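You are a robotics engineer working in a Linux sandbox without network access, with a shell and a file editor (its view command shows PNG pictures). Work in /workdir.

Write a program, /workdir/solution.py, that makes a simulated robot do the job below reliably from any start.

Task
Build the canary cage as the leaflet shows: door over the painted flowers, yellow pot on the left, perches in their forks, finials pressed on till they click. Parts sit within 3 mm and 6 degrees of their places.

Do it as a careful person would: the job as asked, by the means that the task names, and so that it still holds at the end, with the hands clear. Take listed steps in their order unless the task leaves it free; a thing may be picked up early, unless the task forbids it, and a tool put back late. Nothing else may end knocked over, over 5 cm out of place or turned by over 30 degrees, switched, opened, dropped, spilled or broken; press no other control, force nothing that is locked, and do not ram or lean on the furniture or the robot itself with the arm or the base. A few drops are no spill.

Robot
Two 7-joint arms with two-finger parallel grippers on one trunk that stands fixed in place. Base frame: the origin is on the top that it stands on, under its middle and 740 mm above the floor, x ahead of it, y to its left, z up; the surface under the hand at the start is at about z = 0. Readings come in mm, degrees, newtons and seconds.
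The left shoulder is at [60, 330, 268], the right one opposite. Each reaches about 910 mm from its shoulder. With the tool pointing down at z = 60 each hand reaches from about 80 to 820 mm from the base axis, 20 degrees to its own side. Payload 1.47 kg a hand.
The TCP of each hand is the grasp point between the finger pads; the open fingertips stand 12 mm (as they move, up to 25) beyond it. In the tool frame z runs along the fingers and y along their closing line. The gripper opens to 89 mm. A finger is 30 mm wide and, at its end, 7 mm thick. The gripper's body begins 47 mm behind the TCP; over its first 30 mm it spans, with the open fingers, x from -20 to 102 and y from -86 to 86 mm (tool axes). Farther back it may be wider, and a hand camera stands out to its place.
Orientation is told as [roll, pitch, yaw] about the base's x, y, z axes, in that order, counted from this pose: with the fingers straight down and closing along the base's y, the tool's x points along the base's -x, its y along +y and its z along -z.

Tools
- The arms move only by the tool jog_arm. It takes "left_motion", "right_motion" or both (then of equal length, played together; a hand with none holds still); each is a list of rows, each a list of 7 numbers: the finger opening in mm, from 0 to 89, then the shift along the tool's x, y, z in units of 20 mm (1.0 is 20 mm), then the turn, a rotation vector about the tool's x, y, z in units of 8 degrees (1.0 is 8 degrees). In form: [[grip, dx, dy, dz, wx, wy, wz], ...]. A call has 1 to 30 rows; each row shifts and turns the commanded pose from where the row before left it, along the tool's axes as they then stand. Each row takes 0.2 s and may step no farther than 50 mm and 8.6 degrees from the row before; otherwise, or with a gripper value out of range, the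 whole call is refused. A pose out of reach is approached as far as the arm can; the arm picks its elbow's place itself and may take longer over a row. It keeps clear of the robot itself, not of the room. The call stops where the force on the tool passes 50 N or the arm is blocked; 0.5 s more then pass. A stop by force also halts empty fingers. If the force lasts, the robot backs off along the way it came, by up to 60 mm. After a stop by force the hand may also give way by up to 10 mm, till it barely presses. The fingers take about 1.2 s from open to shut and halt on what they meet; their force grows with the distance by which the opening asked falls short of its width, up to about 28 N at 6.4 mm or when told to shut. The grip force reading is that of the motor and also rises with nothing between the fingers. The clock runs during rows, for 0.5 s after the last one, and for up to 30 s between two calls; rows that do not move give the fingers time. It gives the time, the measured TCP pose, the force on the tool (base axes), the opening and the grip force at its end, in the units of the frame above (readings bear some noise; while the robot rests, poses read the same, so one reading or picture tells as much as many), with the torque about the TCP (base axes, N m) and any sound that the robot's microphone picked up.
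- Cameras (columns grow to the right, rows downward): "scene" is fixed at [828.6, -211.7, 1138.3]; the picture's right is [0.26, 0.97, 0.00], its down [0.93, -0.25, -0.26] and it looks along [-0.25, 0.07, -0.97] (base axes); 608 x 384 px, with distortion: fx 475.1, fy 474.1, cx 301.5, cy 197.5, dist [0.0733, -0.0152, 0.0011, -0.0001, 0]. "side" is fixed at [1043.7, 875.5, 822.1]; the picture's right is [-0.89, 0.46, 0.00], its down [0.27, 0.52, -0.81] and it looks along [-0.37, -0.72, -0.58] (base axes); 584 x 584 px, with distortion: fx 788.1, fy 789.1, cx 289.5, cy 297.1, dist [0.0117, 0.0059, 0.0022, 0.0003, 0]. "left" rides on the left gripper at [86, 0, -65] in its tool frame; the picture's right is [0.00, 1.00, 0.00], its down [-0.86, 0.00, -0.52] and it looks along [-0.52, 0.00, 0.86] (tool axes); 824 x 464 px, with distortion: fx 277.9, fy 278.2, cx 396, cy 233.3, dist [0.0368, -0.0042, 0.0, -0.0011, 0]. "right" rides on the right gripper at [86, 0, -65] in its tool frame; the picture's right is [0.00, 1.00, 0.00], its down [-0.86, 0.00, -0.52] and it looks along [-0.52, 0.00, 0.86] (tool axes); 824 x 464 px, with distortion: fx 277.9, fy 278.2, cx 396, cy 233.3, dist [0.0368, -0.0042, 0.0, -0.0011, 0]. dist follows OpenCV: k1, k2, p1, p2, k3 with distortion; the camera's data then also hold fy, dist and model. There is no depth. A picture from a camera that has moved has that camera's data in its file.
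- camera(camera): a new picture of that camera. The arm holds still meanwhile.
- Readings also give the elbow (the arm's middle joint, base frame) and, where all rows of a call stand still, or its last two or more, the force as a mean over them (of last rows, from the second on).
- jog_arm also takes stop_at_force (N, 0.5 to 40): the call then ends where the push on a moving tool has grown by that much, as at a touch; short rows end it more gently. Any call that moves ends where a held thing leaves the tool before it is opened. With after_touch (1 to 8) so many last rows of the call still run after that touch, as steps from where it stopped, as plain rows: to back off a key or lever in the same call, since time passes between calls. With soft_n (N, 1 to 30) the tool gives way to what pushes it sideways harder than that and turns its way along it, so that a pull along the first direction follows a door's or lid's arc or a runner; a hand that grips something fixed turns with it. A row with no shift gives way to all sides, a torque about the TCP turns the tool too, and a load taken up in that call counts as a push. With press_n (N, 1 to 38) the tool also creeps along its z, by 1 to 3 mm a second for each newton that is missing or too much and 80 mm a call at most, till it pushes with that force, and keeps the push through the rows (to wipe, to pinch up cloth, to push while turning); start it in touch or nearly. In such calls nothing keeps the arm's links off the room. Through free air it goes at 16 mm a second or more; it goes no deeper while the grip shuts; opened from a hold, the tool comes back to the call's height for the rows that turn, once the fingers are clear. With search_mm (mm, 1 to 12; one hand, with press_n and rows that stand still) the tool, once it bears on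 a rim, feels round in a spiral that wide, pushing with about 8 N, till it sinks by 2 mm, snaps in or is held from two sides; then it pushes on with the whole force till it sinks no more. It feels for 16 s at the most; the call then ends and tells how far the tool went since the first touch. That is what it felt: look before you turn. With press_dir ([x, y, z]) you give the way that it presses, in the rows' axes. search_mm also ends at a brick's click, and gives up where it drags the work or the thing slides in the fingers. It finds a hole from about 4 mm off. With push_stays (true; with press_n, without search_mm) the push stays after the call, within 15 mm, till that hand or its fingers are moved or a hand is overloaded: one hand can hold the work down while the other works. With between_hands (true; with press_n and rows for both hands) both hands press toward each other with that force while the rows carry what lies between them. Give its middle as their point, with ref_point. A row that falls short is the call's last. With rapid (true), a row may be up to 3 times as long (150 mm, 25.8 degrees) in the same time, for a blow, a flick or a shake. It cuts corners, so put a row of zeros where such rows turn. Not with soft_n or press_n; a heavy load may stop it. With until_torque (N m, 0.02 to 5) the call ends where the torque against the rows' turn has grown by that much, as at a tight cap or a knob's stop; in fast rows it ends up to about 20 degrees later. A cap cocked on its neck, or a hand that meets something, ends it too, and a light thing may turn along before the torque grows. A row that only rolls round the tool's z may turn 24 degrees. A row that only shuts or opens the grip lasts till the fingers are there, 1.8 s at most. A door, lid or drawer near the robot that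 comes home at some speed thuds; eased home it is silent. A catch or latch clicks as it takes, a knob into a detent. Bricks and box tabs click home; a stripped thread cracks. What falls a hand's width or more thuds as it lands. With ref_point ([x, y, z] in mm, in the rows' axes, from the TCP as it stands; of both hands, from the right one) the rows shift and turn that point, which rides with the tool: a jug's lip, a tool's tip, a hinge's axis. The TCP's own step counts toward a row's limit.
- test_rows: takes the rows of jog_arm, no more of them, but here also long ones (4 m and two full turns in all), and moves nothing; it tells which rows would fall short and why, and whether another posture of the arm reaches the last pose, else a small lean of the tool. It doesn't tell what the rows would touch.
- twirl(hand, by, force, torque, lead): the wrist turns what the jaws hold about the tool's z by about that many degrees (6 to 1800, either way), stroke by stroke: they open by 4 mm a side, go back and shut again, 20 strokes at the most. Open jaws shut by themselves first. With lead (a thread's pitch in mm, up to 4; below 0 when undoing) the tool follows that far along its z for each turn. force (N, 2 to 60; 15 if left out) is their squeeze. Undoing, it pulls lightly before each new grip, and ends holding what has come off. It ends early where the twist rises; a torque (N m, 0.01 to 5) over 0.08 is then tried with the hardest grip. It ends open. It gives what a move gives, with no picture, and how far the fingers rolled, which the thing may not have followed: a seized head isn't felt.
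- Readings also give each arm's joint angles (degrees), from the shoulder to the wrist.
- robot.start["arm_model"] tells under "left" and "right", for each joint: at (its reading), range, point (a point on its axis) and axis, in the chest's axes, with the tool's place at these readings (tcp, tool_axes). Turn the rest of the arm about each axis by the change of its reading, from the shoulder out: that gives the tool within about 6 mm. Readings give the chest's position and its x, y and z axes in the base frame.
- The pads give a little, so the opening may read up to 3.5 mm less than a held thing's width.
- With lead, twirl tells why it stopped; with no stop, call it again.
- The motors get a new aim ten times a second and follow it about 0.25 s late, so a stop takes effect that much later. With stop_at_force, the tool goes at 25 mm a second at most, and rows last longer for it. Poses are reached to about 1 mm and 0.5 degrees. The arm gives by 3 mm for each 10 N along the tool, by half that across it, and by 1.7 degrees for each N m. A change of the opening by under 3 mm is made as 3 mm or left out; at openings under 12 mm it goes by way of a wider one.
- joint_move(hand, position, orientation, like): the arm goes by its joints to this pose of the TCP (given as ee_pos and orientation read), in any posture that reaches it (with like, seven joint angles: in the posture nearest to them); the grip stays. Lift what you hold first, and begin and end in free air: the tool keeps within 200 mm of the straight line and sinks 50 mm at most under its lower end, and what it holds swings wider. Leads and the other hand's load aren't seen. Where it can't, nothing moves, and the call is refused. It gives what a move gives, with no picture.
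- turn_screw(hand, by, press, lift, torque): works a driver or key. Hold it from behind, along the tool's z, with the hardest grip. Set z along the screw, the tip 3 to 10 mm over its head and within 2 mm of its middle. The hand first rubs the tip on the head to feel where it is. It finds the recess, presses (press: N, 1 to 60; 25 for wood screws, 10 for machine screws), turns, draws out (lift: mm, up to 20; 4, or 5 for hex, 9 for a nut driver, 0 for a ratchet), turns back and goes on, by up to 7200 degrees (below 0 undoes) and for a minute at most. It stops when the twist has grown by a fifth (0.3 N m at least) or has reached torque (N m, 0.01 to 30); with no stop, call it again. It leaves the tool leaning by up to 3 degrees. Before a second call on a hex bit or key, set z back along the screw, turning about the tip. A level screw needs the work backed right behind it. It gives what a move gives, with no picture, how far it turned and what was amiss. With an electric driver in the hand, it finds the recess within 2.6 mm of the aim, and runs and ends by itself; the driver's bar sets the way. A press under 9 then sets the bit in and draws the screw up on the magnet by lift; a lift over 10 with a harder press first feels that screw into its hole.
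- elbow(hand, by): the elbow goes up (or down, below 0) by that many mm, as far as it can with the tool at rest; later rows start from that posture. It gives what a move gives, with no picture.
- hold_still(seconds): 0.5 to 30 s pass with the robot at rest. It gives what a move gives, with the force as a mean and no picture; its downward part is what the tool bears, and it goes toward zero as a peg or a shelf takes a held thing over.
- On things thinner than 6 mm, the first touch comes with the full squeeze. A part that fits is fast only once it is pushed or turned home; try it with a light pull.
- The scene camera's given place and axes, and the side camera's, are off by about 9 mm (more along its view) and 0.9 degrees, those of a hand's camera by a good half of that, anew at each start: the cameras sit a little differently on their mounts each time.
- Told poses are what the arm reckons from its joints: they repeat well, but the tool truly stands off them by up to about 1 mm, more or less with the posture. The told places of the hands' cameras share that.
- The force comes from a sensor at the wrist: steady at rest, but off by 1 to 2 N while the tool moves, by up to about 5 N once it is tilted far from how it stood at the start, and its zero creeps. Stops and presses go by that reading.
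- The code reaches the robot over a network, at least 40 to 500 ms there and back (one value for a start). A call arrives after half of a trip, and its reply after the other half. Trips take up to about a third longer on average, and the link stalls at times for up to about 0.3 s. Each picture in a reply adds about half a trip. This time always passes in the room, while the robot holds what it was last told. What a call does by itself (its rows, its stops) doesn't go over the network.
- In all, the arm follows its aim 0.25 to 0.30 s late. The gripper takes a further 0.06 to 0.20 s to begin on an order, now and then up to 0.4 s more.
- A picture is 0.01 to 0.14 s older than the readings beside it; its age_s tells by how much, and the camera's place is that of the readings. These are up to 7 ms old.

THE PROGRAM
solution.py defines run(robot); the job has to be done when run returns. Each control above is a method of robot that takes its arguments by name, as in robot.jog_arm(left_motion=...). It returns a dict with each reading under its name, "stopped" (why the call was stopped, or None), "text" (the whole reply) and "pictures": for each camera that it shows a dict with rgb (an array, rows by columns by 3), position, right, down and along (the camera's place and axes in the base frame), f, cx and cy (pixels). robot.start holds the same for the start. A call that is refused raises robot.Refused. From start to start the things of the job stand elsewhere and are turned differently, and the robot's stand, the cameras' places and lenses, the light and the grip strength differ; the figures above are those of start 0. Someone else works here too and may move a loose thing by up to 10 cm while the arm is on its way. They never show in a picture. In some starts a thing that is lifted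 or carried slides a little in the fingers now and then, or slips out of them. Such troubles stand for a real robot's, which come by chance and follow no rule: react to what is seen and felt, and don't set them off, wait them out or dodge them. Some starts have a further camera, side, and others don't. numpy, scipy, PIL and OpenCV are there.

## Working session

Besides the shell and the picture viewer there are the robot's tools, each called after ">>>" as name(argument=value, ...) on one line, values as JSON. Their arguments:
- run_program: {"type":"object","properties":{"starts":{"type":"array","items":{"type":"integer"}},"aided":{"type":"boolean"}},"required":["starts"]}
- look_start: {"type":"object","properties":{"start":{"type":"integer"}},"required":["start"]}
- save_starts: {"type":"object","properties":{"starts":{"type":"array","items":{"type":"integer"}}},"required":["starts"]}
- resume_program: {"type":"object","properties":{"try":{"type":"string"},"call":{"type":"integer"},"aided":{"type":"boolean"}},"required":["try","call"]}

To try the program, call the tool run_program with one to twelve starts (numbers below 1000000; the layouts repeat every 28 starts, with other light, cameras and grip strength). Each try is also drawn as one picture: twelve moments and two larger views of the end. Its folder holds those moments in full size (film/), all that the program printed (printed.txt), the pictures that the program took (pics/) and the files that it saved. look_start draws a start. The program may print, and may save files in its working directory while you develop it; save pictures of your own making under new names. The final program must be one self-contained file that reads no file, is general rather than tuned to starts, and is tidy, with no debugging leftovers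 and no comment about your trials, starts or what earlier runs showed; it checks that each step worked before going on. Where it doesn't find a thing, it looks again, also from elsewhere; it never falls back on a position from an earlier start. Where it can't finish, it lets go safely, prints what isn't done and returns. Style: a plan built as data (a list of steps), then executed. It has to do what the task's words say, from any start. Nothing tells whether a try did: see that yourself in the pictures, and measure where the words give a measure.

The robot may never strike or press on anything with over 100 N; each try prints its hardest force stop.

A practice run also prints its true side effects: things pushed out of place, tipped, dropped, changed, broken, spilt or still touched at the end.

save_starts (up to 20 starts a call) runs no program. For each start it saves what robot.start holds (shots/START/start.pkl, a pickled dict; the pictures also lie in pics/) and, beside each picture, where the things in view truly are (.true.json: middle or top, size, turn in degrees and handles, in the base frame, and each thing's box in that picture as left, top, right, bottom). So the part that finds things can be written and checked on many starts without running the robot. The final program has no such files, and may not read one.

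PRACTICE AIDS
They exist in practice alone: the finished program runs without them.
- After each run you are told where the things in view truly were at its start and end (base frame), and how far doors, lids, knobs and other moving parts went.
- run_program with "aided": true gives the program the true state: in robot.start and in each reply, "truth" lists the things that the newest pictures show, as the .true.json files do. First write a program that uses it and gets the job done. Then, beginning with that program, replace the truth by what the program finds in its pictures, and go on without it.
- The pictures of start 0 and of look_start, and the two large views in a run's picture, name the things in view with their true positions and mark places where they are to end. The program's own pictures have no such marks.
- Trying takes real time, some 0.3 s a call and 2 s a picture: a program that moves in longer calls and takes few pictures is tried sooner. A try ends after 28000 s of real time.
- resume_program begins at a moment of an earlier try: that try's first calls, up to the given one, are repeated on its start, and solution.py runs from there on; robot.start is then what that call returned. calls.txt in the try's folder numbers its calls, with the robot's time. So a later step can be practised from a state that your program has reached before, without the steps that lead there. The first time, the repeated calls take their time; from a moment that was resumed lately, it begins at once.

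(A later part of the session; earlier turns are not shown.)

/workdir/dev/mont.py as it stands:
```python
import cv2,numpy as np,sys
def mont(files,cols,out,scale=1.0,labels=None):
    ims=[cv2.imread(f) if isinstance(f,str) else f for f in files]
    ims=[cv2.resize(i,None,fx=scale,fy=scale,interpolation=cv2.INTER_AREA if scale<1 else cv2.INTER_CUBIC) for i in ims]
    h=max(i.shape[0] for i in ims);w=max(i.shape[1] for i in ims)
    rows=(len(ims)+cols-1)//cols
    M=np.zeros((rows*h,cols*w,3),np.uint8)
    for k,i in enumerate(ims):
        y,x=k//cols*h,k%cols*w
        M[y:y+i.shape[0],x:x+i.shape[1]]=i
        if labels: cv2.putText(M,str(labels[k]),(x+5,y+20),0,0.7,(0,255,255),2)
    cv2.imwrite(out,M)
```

```bash
cd /workdir; cat solution.py; ls runs/007_start4/pics | head -100; cat runs/007_start4/printed.txt | head -150
```

```text
import numpy as np, cv2, pickle, json, os, time
from scipy.spatial.transform import Rotation as Rot
R0=np.diag([-1.,1,-1])
def rpy(r,p,y): return Rot.from_euler('xyz',[r,p,y],degrees=True).as_matrix()@R0
def to_rpy(R): return Rot.from_matrix(R@R0).as_euler('xyz',degrees=True)
class Bot:
    def __init__(s,robot):
        s.r=robot; s.last=robot.start; s.grip={'left':89,'right':89}; s.shots=[]
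    def pose(s,h): return np.array(s.last[h+'_ee_pos'],float), rpy(*s.last[h+'_orientation'])
    def rows(s,h,p,R,grip,step=40,ang=8):
        p0,Ra=s.pose(h)
        rv=Rot.from_matrix(Ra.T@R).as_rotvec(degrees=True)
        n=int(max(1,np.ceil(np.linalg.norm(p-p0)/step),np.ceil(np.linalg.norm(rv)/ang)))
        out=[];Rc=Ra
        for i in range(n):
            out.append([grip,*(Rc.T@(p-p0)/n/20),*(rv/n/8)])
            Rc=Rc@Rot.from_rotvec(rv/n,degrees=True).as_matrix()
        return [[float(v) for v in r] for r in out]
    def go(s,h,p,R=None,grip=None,step=40,**kw):
        p=np.array(p,float)
        if R is None: R=s.pose(h)[1]
        if grip is not None: s.grip[h]=grip
        rows=s.rows(h,p,R,s.grip[h],step)
        for i in range(0,len(rows),30):
            s.last=s.r.jog_arm(**{h+'_motion':rows[i:i+30]},**kw)
            if s.last['stopped']: break
        q,Rq=s.pose(h)
        print(h,'go',p.round(1),to_rpy(R).round(1),'->',q,s.last[h+'_orientation'],'j',s.last[h+'_joint angles'],'F',s.last[h+'_contact_force'],'w',s.last[h+'_grip_width'],s.last['stopped'],'t',s.last['time'],list(s.last['pictures']))
        return s.last
    def jm(s,h,p,R,**kw):
        try:
            s.last=s.r.joint_move(hand=h,position=[float(v) for v in p],orientation=[float(v) for v in to_rpy(R)],**kw)
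            print(h,'jm',s.last[h+'_ee_pos'],s.last[h+'_orientation'],'j',s.last[h+'_joint angles'],s.last['stopped'],'t',s.last['time'])
        except s.r.Refused as e: print('refused',e)
    def cam(s,c):
        r=s.r.camera(camera=c); return r['pictures'][c]
class Kin:
    def __init__(s,m,chest=np.array([0,0,268.])):
        s.at=np.array(m['at']);s.rng=np.array(m['range']);s.pt=np.array(m['point'])+chest;s.ax=np.array(m['axis'],float)
        s.ax/=np.linalg.norm(s.ax,axis=1)[:,None]
        s.tcp=np.array(m['tcp'])+chest; s.R=Rot.from_matrix(np.array(m['tool_axes']).T).as_matrix()
    def fk(s,q):
        R=np.eye(3);t=np.zeros(3);P=[];A=[]
        Rs=Rot.from_rotvec(s.ax*(np.array(q)-s.at)[:,None],degrees=True).as_matrix()
        for i in range(7):
            P.append(R@s.pt[i]+t);A.append(R@s.ax[i])
            t=t+R@(s.pt[i]-Rs[i]@s.pt[i]);R=R@Rs[i]
        return R@s.tcp+t,R@s.R,np.array(P),np.array(A)
    def ik(s,p,R,q0,j3=0.,it=60):
        q=np.array(q0,float)
        for _ in range(it):
            pp,RR,P,A=s.fk(q)
            e=np.r_[p-pp,200*Rot.from_matrix(R@RR.T).as_rotvec()]
            J=np.vstack([np.cross(A,pp-P).T,200*A.T])
            Jp=J.T@np.linalg.inv(J@J.T+100*np.eye(6))
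            n=np.zeros(7);n[2]=np.radians(j3-q[2])*.5
            d=Jp@e+(np.eye(7)-Jp@J)@n
            d*=min(1,.4/max(np.abs(d).max(),1e-9))
            q+=np.degrees(d)
            q[6]=(q[6]+180)%360-180
            q[:6]=np.clip(q[:6],s.rng[:6,0],s.rng[:6,1])
            if np.abs(d).max()<1e-4: break
        return q,np.linalg.norm(e)
class Bot(Bot):
    def __init__(s,robot):
        super().__init__(robot); s.cmd={h:s.pose(h) for h in('left','right')}
        s.K={h:Kin(robot.start['arm_model'][h]) for h in('left','right')}
    def show(s,h,tag=''):
        L=s.last
        print(tag,h[0],L[h+'_ee_pos'],L[h+'_orientation'],'F',L[h+'_contact_force'],'T',L[h+'_torque'],'w',L[h+'_grip_width'],L[h+'_finger_force'],'t',L['time'],L['stopped'] or '')
    def go(s,h,p=None,R=None,grip=None,step=40,wait=0,tag='go',**kw):
        p0,Ra=s.cmd[h]
        p=p0 if p is None else np.array(p,float)
        if R is None: R=Ra
        if grip is not None: s.grip[h]=grip
        rv=Rot.from_matrix(Ra.T@R).as_rotvec(degrees=True)
        n=int(max(1,np.ceil(np.linalg.norm(p-p0)/step),np.ceil(np.linalg.norm(rv)/8)))
        rows=[];Rc=Ra
        for i in range(n):
            rows.append([float(v) for v in [s.grip[h],*(Rc.T@(p-p0)/n/20),*(rv/n/8)]])
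            Rc=Rc@Rot.from_rotvec(rv/n,degrees=True).as_matrix()
        rows+=[[s.grip[h],0,0,0,0,0,0]]*wait
        s.cmd[h]=(p,R)
        for i in range(0,len(rows),30):
            s.last=s.r.jog_arm(**{h+'_motion':rows[i:i+30]},**kw)
            if s.last['stopped'] or 'press_n' in kw: s.cmd[h]=s.pose(h);break
        s.show(h,f'{tag} {p.round(1)}')
        return s.last
    def rel(s,h,d,**kw): return s.go(h,s.cmd[h][0]+d,**kw)
    def hold(s,h,t=.5):
        s.last=s.r.hold_still(seconds=t); s.show(h,'hold')
    def jm(s,h,p,R):
        q,e=s.K[h].ik(np.array(p,float),R,[0,0,0,100,0,70,0])
        super().jm(h,p,R,like=[float(v) for v in q]); s.cmd[h]=(np.array(p,float),R)
    def cam(s,c):
        r=s.r.camera(camera=c); s.truth=r.get('truth'); p=r['pictures'][c]
        print('  cam',c,p['position'],p['age_s']); return p
    def tr(s,name):
        T=s.truth['things'] if isinstance(s.truth,dict) else s.truth
        print('  truth',[(t['centre'],t['yaw'],t['tilt']) for t in T if t['name']==name])
def look(cam,target,up):
    a=np.array(target,float)-cam;a/=np.linalg.norm(a);d=np.array(up,float);d-=a*(a@d);d/=np.linalg.norm(d)
    C=np.c_[np.cross(d,a),d,a];M=np.array([[0,1,0],[-.856,0,-.517],[-.517,0,.856]]).T
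    R=Rot.from_matrix(C@M.T).as_matrix();return cam-R@[86.4,0,-64.8],R
def run(robot):
    b=Bot(robot);h='right';l='left'
    b.go(h,[480,-300,380],rpy(0,0,0))
    b.jm(h,[450,-400,380],rpy(0,0,180))
    b.go(l,[450,400,380],rpy(0,0,0))
    b.jm(l,[520,250,350],rpy(0,0,180))
    for p,y in(([520,-90,260],180),([520,-60,260],270),([520,-100,240],120),([480,-120,200],70),([450,-130,200],20)):
        if y==120: b.go(l,None,rpy(0,0,190))
        b.go(l,p,rpy(0,0,y),wait=1); b.cam(l)
    b.go(l,[500,0,300],rpy(0,0,90),grip=30)
    b.go(l,[570,95,220],wait=2); b.cam(l)
    b.go(l,[570,95,160],step=15); b.cam(l); b.go(l,grip=0); b.cam(l)
    b.go(l,[570,95,310],step=15,wait=3); b.hold(l); b.cam(l)
    b.go(l,[520,-20,320],rpy(0,0,180),wait=1); b.cam(l)
    b.go(h,*look(np.array([520,-290,300.]),[520,-20,280],[0,0,1]),grip=0,wait=1); b.cam(h)
    b.go(l,None,rpy(0,0,135),wait=1); b.cam(h)
    b.go(l,None,rpy(0,0,90),wait=1); b.cam(h)
    b.go(l,None,rpy(0,0,20),wait=1); b.cam(h)
    b.go(l,None,rpy(0,0,90))
    b.go(l,[570,95,310]); b.go(l,[570,95,175],wait=1); b.go(l,[570,95,158],step=4,stop_at_force=4); b.go(l,grip=30)
    b.go(l,[570,95,280]); b.go(l,[595,253,250],rpy(0,0,180),grip=40,wait=2); b.cam(l)
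    b.go(l,[595,253,170],step=15); b.go(l,grip=0); b.cam(l)
    b.go(l,[595,253,370],step=15,wait=3); b.hold(l); b.cam(l)
    b.go(l,[520,-20,370],wait=1); b.cam(h)
    b.go(l,[520,-20,420],rpy(0,0,100),wait=1); b.cam(h)
    b.go(l,[520,-65,350],rpy(0,0,180),wait=1)
    b.go(l,[519,-65,193],wait=2); b.cam(l); b.cam(h)
    b.go(l,[519,-65,150],step=4,stop_at_force=4); b.hold(l); b.cam(l); b.tr('corner post')
    b.go(l,grip=40); b.rel(l,[0,0,80]); b.cam(l); b.tr('corner post')
    b.go(l,[520,0,350]); b.go(l,[667,254,250],grip=55); b.go(l,[667,254,90],wait=2); b.cam(l)
    b.go(l,[667,254,50],step=15); b.go(l,grip=0); b.cam(l); b.go(l,[667,254,250],step=20); b.hold(l)
    b.go(l,[520,0,330]); b.go(l,[520,-90,290],rpy(0,0,270),wait=1); b.cam(h); b.go(l,[520,0,330],rpy(0,0,180)); b.go(l,[667,254,250]); b.go(l,[667,254,60]); b.go(l,[667,254,45],step=4,stop_at_force=4); b.go(l,grip=55); b.go(l,[667,254,260]); b.go(l,grip=0)
    b.go(l,[520,100,350],rpy(0,0,180))
    b.go(h,[600,-400,250],rpy(0,0,180),grip=35); b.go(h,[748.5,-552,90]); b.cam(h); b.go(h,[748.5,-552,27],step=10); b.go(h,grip=0); b.cam(h)
    b.go(h,[748.5,-552,80],step=15); b.go(h,[520,-200,330],rpy(0,0,270+0) if 0 else rpy(0,0,180)); b.cam(h)
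    b.go(h,[520,-170,330],rpy(0,0,100))
    b.go(l,*look(np.array([520,30,320.]),[520,-170,350],[0,0,1]),wait=1); b.cam(l)
    b.go(h,[520,-170,330],rpy(0,0,170),wait=1); b.cam(l)
000_left.json
000_left.png
000_right.json
000_right.png
000_scene.json
000_scene.png
000_side.json
000_side.png
008_left.json
008_left.png
011_left.json
011_left.png
015_left.json
015_left.png
017_left.json
017_left.png
020_left.json
020_left.png
023_left.json
023_left.png
026_left.json
026_left.png
028_left.json
028_left.png
032_left.json
032_left.png
035_left.json
035_left.png
037_right.json
037_right.png
040_right.json
040_right.png
042_right.json
042_right.png
045_right.json
045_right.png
055_left.json
055_left.png
058_left.json
058_left.png
062_left.json
062_left.png
064_right.json
064_right.png
067_right.json
067_right.png
071_left.json
071_left.png
072_right.json
072_right.png
075_left.json
075_left.png
079_left.json
079_left.png
084_left.json
084_left.png
087_left.json
087_left.png
094_right.json
094_right.png
108_right.json
108_right.png
111_right.json
111_right.png
115_right.json
115_right.png
118_left.json
118_left.png
121_left.json
121_left.png
go [ 480. -300.  380.] r [479.6, -299.5, 380.3] [0.0, 0.0, 0.0] F [-0.4, 0.6, 0.1] T [-0.07, -0.04, 0.0] w 88.7 0.2 t 1.4 
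right jm [450.2, -400.4, 379.8] [0.0, -0.1, 179.9] j [-9.4, -15.0, -0.7, 107.5, -0.1, 87.5, -10.0] None t 5.3
go [450. 400. 380.] l [450.4, 401.2, 380.0] [-0.1, 0.0, 0.0] F [-0.2, 0.1, -0.1] T [-0.01, -0.03, 0.01] w 88.7 0.1 t 7.8 
left jm [519.7, 250.7, 349.8] [0.2, 0.0, -179.9] j [2.7, -2.3, 6.8, 99.5, 0.4, 82.7, 9.6] None t 11.8
go [520. -90. 260.] l [519.1, -89.3, 259.9] [0.0, 0.1, 180.0] F [0.1, -0.1, 0.1] T [0.01, 0.02, 0.0] w 88.7 0.0 t 14.7 
  cam left [605.  -89.8 325.1] 0.03
go [520. -60. 260.] l [520.1, -59.6, 260.0] [0.1, 0.0, -90.2] F [-0.1, -0.2, 0.1] T [0.03, -0.02, 0.0] w 88.7 0.2 t 19.3 
  cam left [519.1  25.6 325. ] 0.025
go [520. -60. 260.] l [520.0, -60.1, 260.0] [0.1, 0.1, -170.1] F [0.1, -0.3, -0.4] T [0.06, 0.02, 0.0] w 88.7 0.2 t 22.5 
go [ 520. -100.  240.] l [519.7, -100.0, 240.5] [0.1, -0.1, 120.0] F [-0.2, 0.1, -0.1] T [-0.01, -0.04, 0.01] w 88.7 0.1 t 25.3 
  cam left [ 562.2 -175.2  305.4] 0.018
go [ 480. -120.  200.] l [479.7, -120.3, 199.9] [0.0, 0.2, 69.9] F [-0.3, -0.1, 0.1] T [0.02, -0.04, 0.01] w 88.7 0.1 t 28.1 
  cam left [ 449.5 -201.5  264.9] 0.042
go [ 450. -130.  200.] l [450.0, -129.8, 199.9] [-0.2, 0.1, 19.9] F [-0.1, -0.1, 0.1] T [0.03, -0.02, 0.01] w 88.7 0.0 t 31.0 
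  cam left [ 368.2 -159.5  264.9] 0.044
go [500.   0. 300.] l [499.8, 0.4, 300.2] [0.2, 0.1, 90.1] F [0.0, -0.3, -0.2] T [0.05, -0.01, 0.01] w 29.6 0.0 t 33.9 
go [570.  95. 220.] l [569.6, 94.9, 220.0] [0.2, 0.1, 89.9] F [-0.3, 0.0, -0.1] T [0.01, -0.05, 0.0] w 29.6 0.0 t 35.9 
  cam left [569.    8.1 285. ] 0.022
go [570.  95. 160.] l [570.1, 95.1, 160.1] [0.2, 0.0, 89.9] F [-0.4, -0.2, 0.1] T [0.04, -0.06, 0.01] w 29.6 0.1 t 37.8 
  cam left [568.9   8.5 224.9] 0.046
go [570.  95. 160.] l [569.9, 95.5, 160.1] [-0.3, 0.1, 90.0] F [1.1, -0.9, 0.1] T [0.01, -0.26, 0.02] w 6.1 27.0 t 39.8 
  cam left [568.4   9.2 225.2] 0.029
go [570.  95. 310.] l [569.1, 95.0, 309.9] [0.1, 0.1, 90.0] F [-0.2, -0.1, -0.6] T [0.02, -0.04, 0.0] w 6.1 27.1 t 43.6 
hold l [569.1, 95.0, 309.9] [0.1, 0.1, 90.0] F [-0.2, -0.1, -0.4] T [0.03, -0.03, 0.0] w 6.1 26.4 t 44.8 
  cam left [568.2   8.1 374.9] 0.016
go [520. -20. 320.] l [519.9, -19.5, 319.5] [0.1, -0.2, -180.0] F [-0.1, 0.0, -0.3] T [0.01, -0.02, 0.01] w 6.1 26.9 t 48.6 
  cam left [605.2 -19.8 384.2] 0.043
go [ 520.  -187.1  332.9] r [520.1, -187.5, 332.8] [0.5, -54.7, 89.5] F [0.4, 0.6, 0.3] T [-0.1, 0.03, 0.05] w 0.0 22.0 t 52.5 
  cam right [ 521.  -290.1  299.7] 0.031
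go [520. -20. 320.] l [519.9, -19.4, 320.0] [0.0, -0.1, 135.1] F [0.1, -0.1, -0.3] T [0.02, 0.01, 0.0] w 6.1 27.3 t 55.1 
  cam right [ 521.  -290.2  299.7] 0.02
go [520. -20. 320.] l [519.7, -20.0, 319.7] [0.0, 0.0, 90.2] F [-0.2, -0.1, -0.3] T [0.02, -0.04, 0.0] w 6.1 26.6 t 57.7 
  cam right [ 521.  -290.1  299.7] 0.025
go [520. -20. 320.] l [519.7, -19.9, 319.6] [0.0, 0.0, 20.1] F [-0.2, -0.1, -0.4] T [0.03, -0.04, 0.01] w 6.1 27.3 t 60.9 
  cam right [ 521.  -290.2  299.7] 0.013
go [520. -20. 320.] l [519.8, -19.7, 319.7] [0.0, 0.0, 90.0] F [0.0, -0.4, -0.7] T [0.07, -0.01, 0.0] w 6.1 26.6 t 63.8 
go [570.  95. 310.] l [569.7, 95.6, 309.6] [0.0, 0.1, 89.9] F [-0.2, -0.3, -0.5] T [0.04, -0.04, 0.01] w 6.1 27.2 t 65.4 
go [570.  95. 175.] l [569.1, 95.6, 174.0] [0.0, 0.0, 90.0] F [-0.2, -0.2, -0.4] T [0.03, -0.03, 0.0] w 6.1 27.0 t 67.2 
go [570.  95. 158.] l [569.8, 95.5, 173.8] [0.0, 0.0, 90.0] F [0.0, -0.5, 0.1] T [0.06, -0.02, 0.01] w 6.1 26.8 t 68.5 stopped in row 3 (left hand): the force on the tool changed by as much as was asked; the commanded pose now lies on the row's line, as far along as the tool got
go [569.8  95.5 173.8] l [569.8, 95.6, 173.8] [0.0, 0.0, 90.0] F [0.0, -0.1, 0.1] T [0.02, 0.0, 0.01] w 29.9 0.0 t 70.0 
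go [570.  95. 280.] l [570.4, 95.4, 279.8] [0.0, 0.0, 90.0] F [0.1, -0.1, -0.1] T [0.03, 0.01, 0.0] w 29.9 0.0 t 71.4 
go [595. 253. 250.] l [594.6, 253.7, 249.9] [0.2, -0.2, -180.0] F [0.0, -0.3, 0.1] T [0.04, -0.01, 0.01] w 40.0 0.1 t 75.0 
  cam left [680.3 253.4 314.8] 0.033
go [595. 253. 170.] l [594.4, 253.0, 169.9] [0.2, -0.2, 180.0] F [0.0, -0.3, 0.1] T [0.04, -0.02, 0.01] w 40.0 0.0 t 77.3 
go [595. 253. 170.] l [594.7, 252.9, 170.2] [0.2, -0.2, 180.0] F [0.0, -0.2, 0.3] T [0.06, -0.02, 0.01] w 20.0 28.3 t 79.0 
  cam left [680.4 252.7 234.8] 0.046
go [595. 253. 370.] l [594.8, 253.0, 370.1] [0.2, -0.2, 180.0] F [-0.2, 0.0, -0.3] T [0.0, -0.02, 0.0] w 20.0 28.1 t 83.5 
hold l [594.8, 253.0, 370.1] [0.2, -0.2, 180.0] F [-0.1, 0.0, -0.4] T [0.01, -0.01, 0.0] w 20.0 28.5 t 84.8 
  cam left [680.5 252.7 434.9] 0.046
go [520. -20. 370.] l [519.3, -20.1, 370.4] [-0.1, -0.1, -180.0] F [-0.1, -0.2, -0.1] T [0.03, -0.02, 0.0] w 20.0 28.3 t 87.9 
  cam right [ 520.9 -290.4  299.7] 0.039
go [520. -20. 420.] l [519.6, -19.8, 420.8] [0.0, 0.3, 100.2] F [0.0, -0.3, -0.1] T [0.05, -0.01, 0.0] w 20.0 28.0 t 91.2 
  cam right [ 521.  -290.2  299.7] 0.033
go [520. -65. 350.] l [519.3, -64.3, 350.5] [0.0, 0.3, 179.9] F [0.1, -0.3, -0.2] T [0.06, 0.01, 0.01] w 20.0 27.7 t 94.6 
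go [519. -65. 193.] l [518.5, -64.0, 193.5] [-0.2, 0.0, 179.9] F [-0.2, -0.3, -0.2] T [0.05, -0.04, 0.0] w 20.0 27.6 t 96.6 
  cam left [604.1 -64.8 258.4] 0.042
  cam right [ 521.  -290.2  299.7] 0.029
go [519. -65. 150.] l [519.3, -65.1, 166.2] [-0.2, 0.1, 179.9] F [0.2, -0.3, 0.6] T [0.05, -0.07, 0.01] w 20.0 27.8 t 100.0 stopped in row 10 (left hand): the force on the tool changed by as much as was asked; the commanded pose now lies on the row's line, as far along as the tool got
hold l [519.2, -65.2, 166.2] [-0.2, 0.2, 179.9] F [0.6, -0.2, 0.3] T [0.03, -0.08, 0.02] w 20.0 27.6 t 101.3 
  cam left [604.6 -66.2 231.4] 0.034
  truth [([430.0, 253.0, 106.0], 90.0, 0), ([485.0, 253.0, 106.0], 90.0, 0), ([540.0, 253.0, 106.0], 90.0, 0), ([519.0, -65.0, 102.0], 90.0, 0)]
go [519.3 -65.1 166.2] l [519.1, -64.6, 166.0] [-0.2, 0.2, 179.9] F [0.1, -0.1, 0.1] T [0.02, 0.0, 0.01] w 40.3 0.0 t 103.0 
go [519.3 -65.1 246.2] l [518.8, -63.7, 246.1] [-0.1, 0.1, 179.9] F [0.1, -0.6, -0.2] T [0.1, 0.0, 0.01] w 40.3 0.0 t 104.2 
  cam left [604.1 -64.6 311.6] 0.029
  truth [([430.0, 253.0, 106.0], 90.0, 0), ([485.0, 253.0, 106.0], 90.0, 0), ([540.0, 253.0, 106.0], 90.0, 0), ([520.0, -65.0, 102.0], 90.0, 0)]
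go [520.   0. 350.] l [519.4, 0.8, 349.5] [0.0, 0.1, 179.9] F [0.0, -0.6, 0.0] T [0.08, 0.0, 0.0] w 40.3 0.1 t 106.1 
go [667. 254. 250.] l [666.1, 254.4, 249.1] [0.1, 0.1, 179.9] F [0.0, -0.5, 0.9] T [0.07, -0.01, 0.0] w 55.1 0.0 t 108.5 
go [667. 254.  90.] l [665.9, 254.4, 88.8] [0.0, 0.1, -180.0] F [-0.1, -0.3, 0.4] T [0.05, -0.01, 0.01] w 55.1 0.2 t 110.5 
  cam left [751.  253.9 154.3] 0.024
go [667. 254.  50.] l [665.4, 254.6, 49.3] [0.0, 0.1, -180.0] F [0.0, -0.3, 0.5] T [0.05, -0.01, 0.01] w 55.1 0.0 t 112.2 
go [667. 254.  50.] l [665.6, 254.4, 49.2] [0.0, 0.1, -180.0] F [0.3, -0.2, 0.8] T [0.04, -0.01, 0.0] w 35.7 28.3 t 113.8 
  cam left [750.9 254.  114.3] 0.045
go [667. 254. 250.] l [665.6, 255.3, 248.2] [0.0, 0.0, 180.0] F [0.0, -0.3, -0.5] T [0.06, 0.0, 0.0] w 35.7 27.8 t 116.9 
hold l [665.6, 255.4, 248.8] [0.0, 0.1, 180.0] F [0.1, -0.3, -0.1] T [0.05, 0.02, 0.0] w 35.7 28.1 t 118.2 
go [520.   0. 330.] l [519.8, 2.8, 329.3] [-0.1, 0.0, -179.9] F [0.3, -0.2, 0.1] T [0.04, 0.03, 0.01] w 35.7 28.0 t 120.5 
go [520. -90. 290.] l [520.0, -88.5, 290.4] [-0.2, -0.1, -89.8] F [0.1, -0.3, 0.0] T [0.05, 0.01, 0.01] w 35.7 28.1 t 124.0 
  cam right [ 521.  -290.1  299.7] 0.045
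go [520.   0. 330.] l [519.5, 1.8, 329.5] [0.2, 0.0, -179.8] F [0.0, -0.4, 0.2] T [0.07, -0.01, 0.01] w 35.7 28.0 t 127.6 
go [667. 254. 250.] l [665.9, 256.1, 248.5] [0.3, 0.0, -179.8] F [0.1, -0.4, 0.2] T [0.06, 0.0, 0.01] w 35.7 27.6 t 130.0 
go [667. 254.  60.] l [665.3, 255.4, 58.0] [0.2, 0.0, -179.8] F [-0.1, -0.4, -0.2] T [0.06, -0.01, 0.01] w 35.7 27.8 t 131.9 
go [667. 254.  45.] l [665.6, 255.6, 49.2] [0.2, 0.0, -179.8] F [-0.1, -0.5, 0.8] T [0.05, -0.01, 0.01] w 35.7 27.7 t 133.6 stopped in row 4 (left hand): the force on the tool changed by as much as was asked; the commanded pose now lies on the row's line, as far along as the tool got
go [665.6 255.6  49.2] l [665.6, 255.6, 49.1] [0.2, 0.0, -179.7] F [0.0, -0.3, 0.4] T [0.04, 0.0, 0.01] w 55.1 0.1 t 134.9 
go [667. 254. 260.] l [667.0, 253.8, 260.1] [0.3, 0.0, -179.8] F [0.1, -0.2, 0.4] T [0.03, 0.01, 0.01] w 55.1 0.1 t 137.1 
go [667. 254. 260.] l [667.0, 253.9, 260.0] [0.3, 0.0, -179.8] F [0.1, -0.2, 0.3] T [0.04, 0.01, 0.01] w 0.0 22.8 t 139.0 
go [520. 100. 350.] l [519.7, 100.7, 349.3] [0.1, 0.0, -179.7] F [-0.4, -0.3, -0.2] T [0.07, -0.05, 0.0] w 0.0 22.8 t 141.0 
go [ 600. -400.  250.] r [599.6, -400.4, 249.0] [0.0, -0.1, -179.8] F [-0.1, 0.2, -0.5] T [-0.04, -0.01, 0.02] w 34.8 0.2 t 144.5 
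go [ 748.5 -552.    90. ] r [729.6, -540.3, 116.5] [0.0, -0.2, -179.9] F [-0.1, 0.3, -0.1] T [-0.07, 0.0, 0.02] w 34.8 0.0 t 147.8 stopped in row 7 (right hand): the arm was blocked (upper arm on something outside); the commanded pose is now the measured one
  cam right [ 817.3 -540.   181.3] 0.04
go [ 748.5 -552.    27. ] r [732.6, -547.5, 84.5] [0.1, 0.1, -179.8] F [0.0, 0.3, -0.4] T [-0.05, 0.01, 0.03] w 34.8 0.1 t 151.0 stopped in row 7 (right hand): the arm was blocked (upper arm on something outside); the commanded pose is now the measured one
go [ 732.6 -547.5   84.5] r [732.6, -547.5, 84.5] [0.1, 0.1, -179.8] F [-0.1, 0.2, 0.1] T [-0.04, 0.0, 0.01] w 0.0 22.7 t 152.6 
  cam right [ 819.9 -547.5  149.6] 0.031
go [ 748.5 -552.    80. ] r [744.8, -550.5, 90.5] [0.3, 0.7, -179.8] F [0.6, 0.2, 2.1] T [-0.06, 0.06, 0.03] w 0.0 22.6 t 154.2 stopped in row 2 (right hand): the arm was blocked (upper arm on something outside); the commanded pose is now the measured one
go [ 520. -200.  330.] r [519.1, -199.6, 327.8] [0.0, 0.0, -180.0] F [0.3, 0.2, -0.3] T [-0.03, 0.03, 0.02] w 0.0 23.2 t 157.6 
  cam right [ 607.  -198.9  392.4] 0.036
go [ 520. -170.  330.] r [519.3, -169.7, 327.2] [0.0, 0.0, 99.9] F [0.1, 0.0, 0.0] T [0.0, 0.02, 0.02] w 0.0 22.9 t 160.8 
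go [520.  -63.  374.9] l [520.5, -62.2, 375.7] [-0.5, -67.6, -89.5] F [0.2, 0.6, -0.3] T [-0.07, 0.01, -0.02] w 0.0 23.3 t 164.6 
  cam left [519.6  30.2 320.6] 0.032
go [ 520. -170.  330.] r [519.6, -169.8, 327.5] [0.1, -0.1, 170.0] F [-0.2, 0.0, 0.2] T [-0.01, -0.04, 0.02] w 0.0 22.9 t 167.7 
  cam left [519.7  30.2 320.6] 0.046
```

View /workdir/start0/pics/000_side.png

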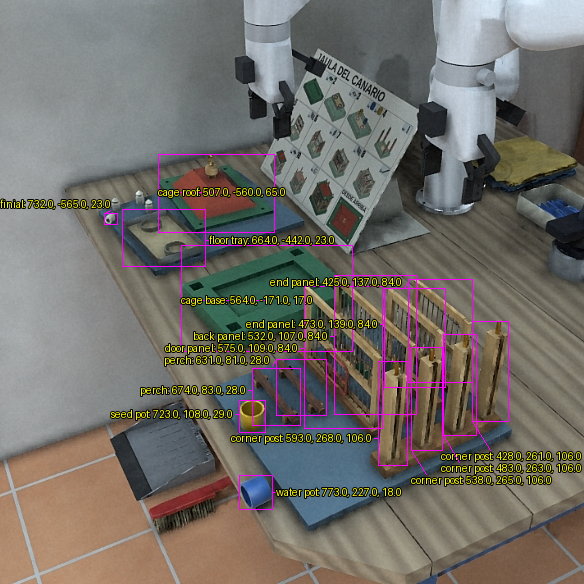

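View /workdir/start0/pics/000_scene.png

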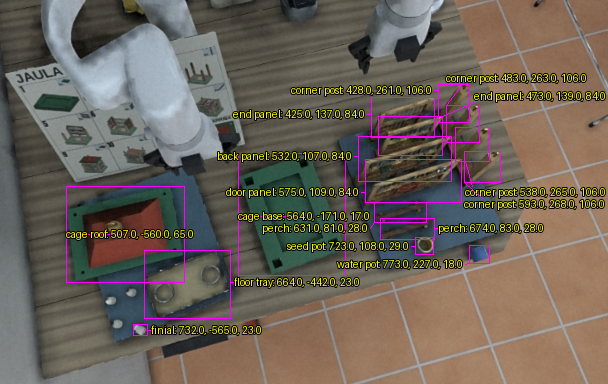

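```bash
cd /workdir; python -c "
import sys;sys.path.insert(0,'dev')
from mont import mont
P='runs/007_start4/pics/'
mont([P+f+'.png' for f in ['023_left','026_left','028_left','032_left','035_left','037_right']],2,'v/a.png',1,['023','026','028','032','035','037'])
mont([P+f+'.png' for f in ['040_right','042_right','045_right','055_left','058_left','062_left']],2,'v/b.png',1,['040','042','045','055','058','062'])
mont([P+f+'.png' for f in ['064_right','067_right','071_left','072_right','075_left','079_left']],2,'v/c.png',1,['064','067','071','072','075','079'])
mont([P+f+'.png' for f in ['084_left','087_left','094_right','108_right','118_left','121_left']],2,'v/d.png',1,['084','087','094','108','118','121'])
"
```

```text
(no output)
```

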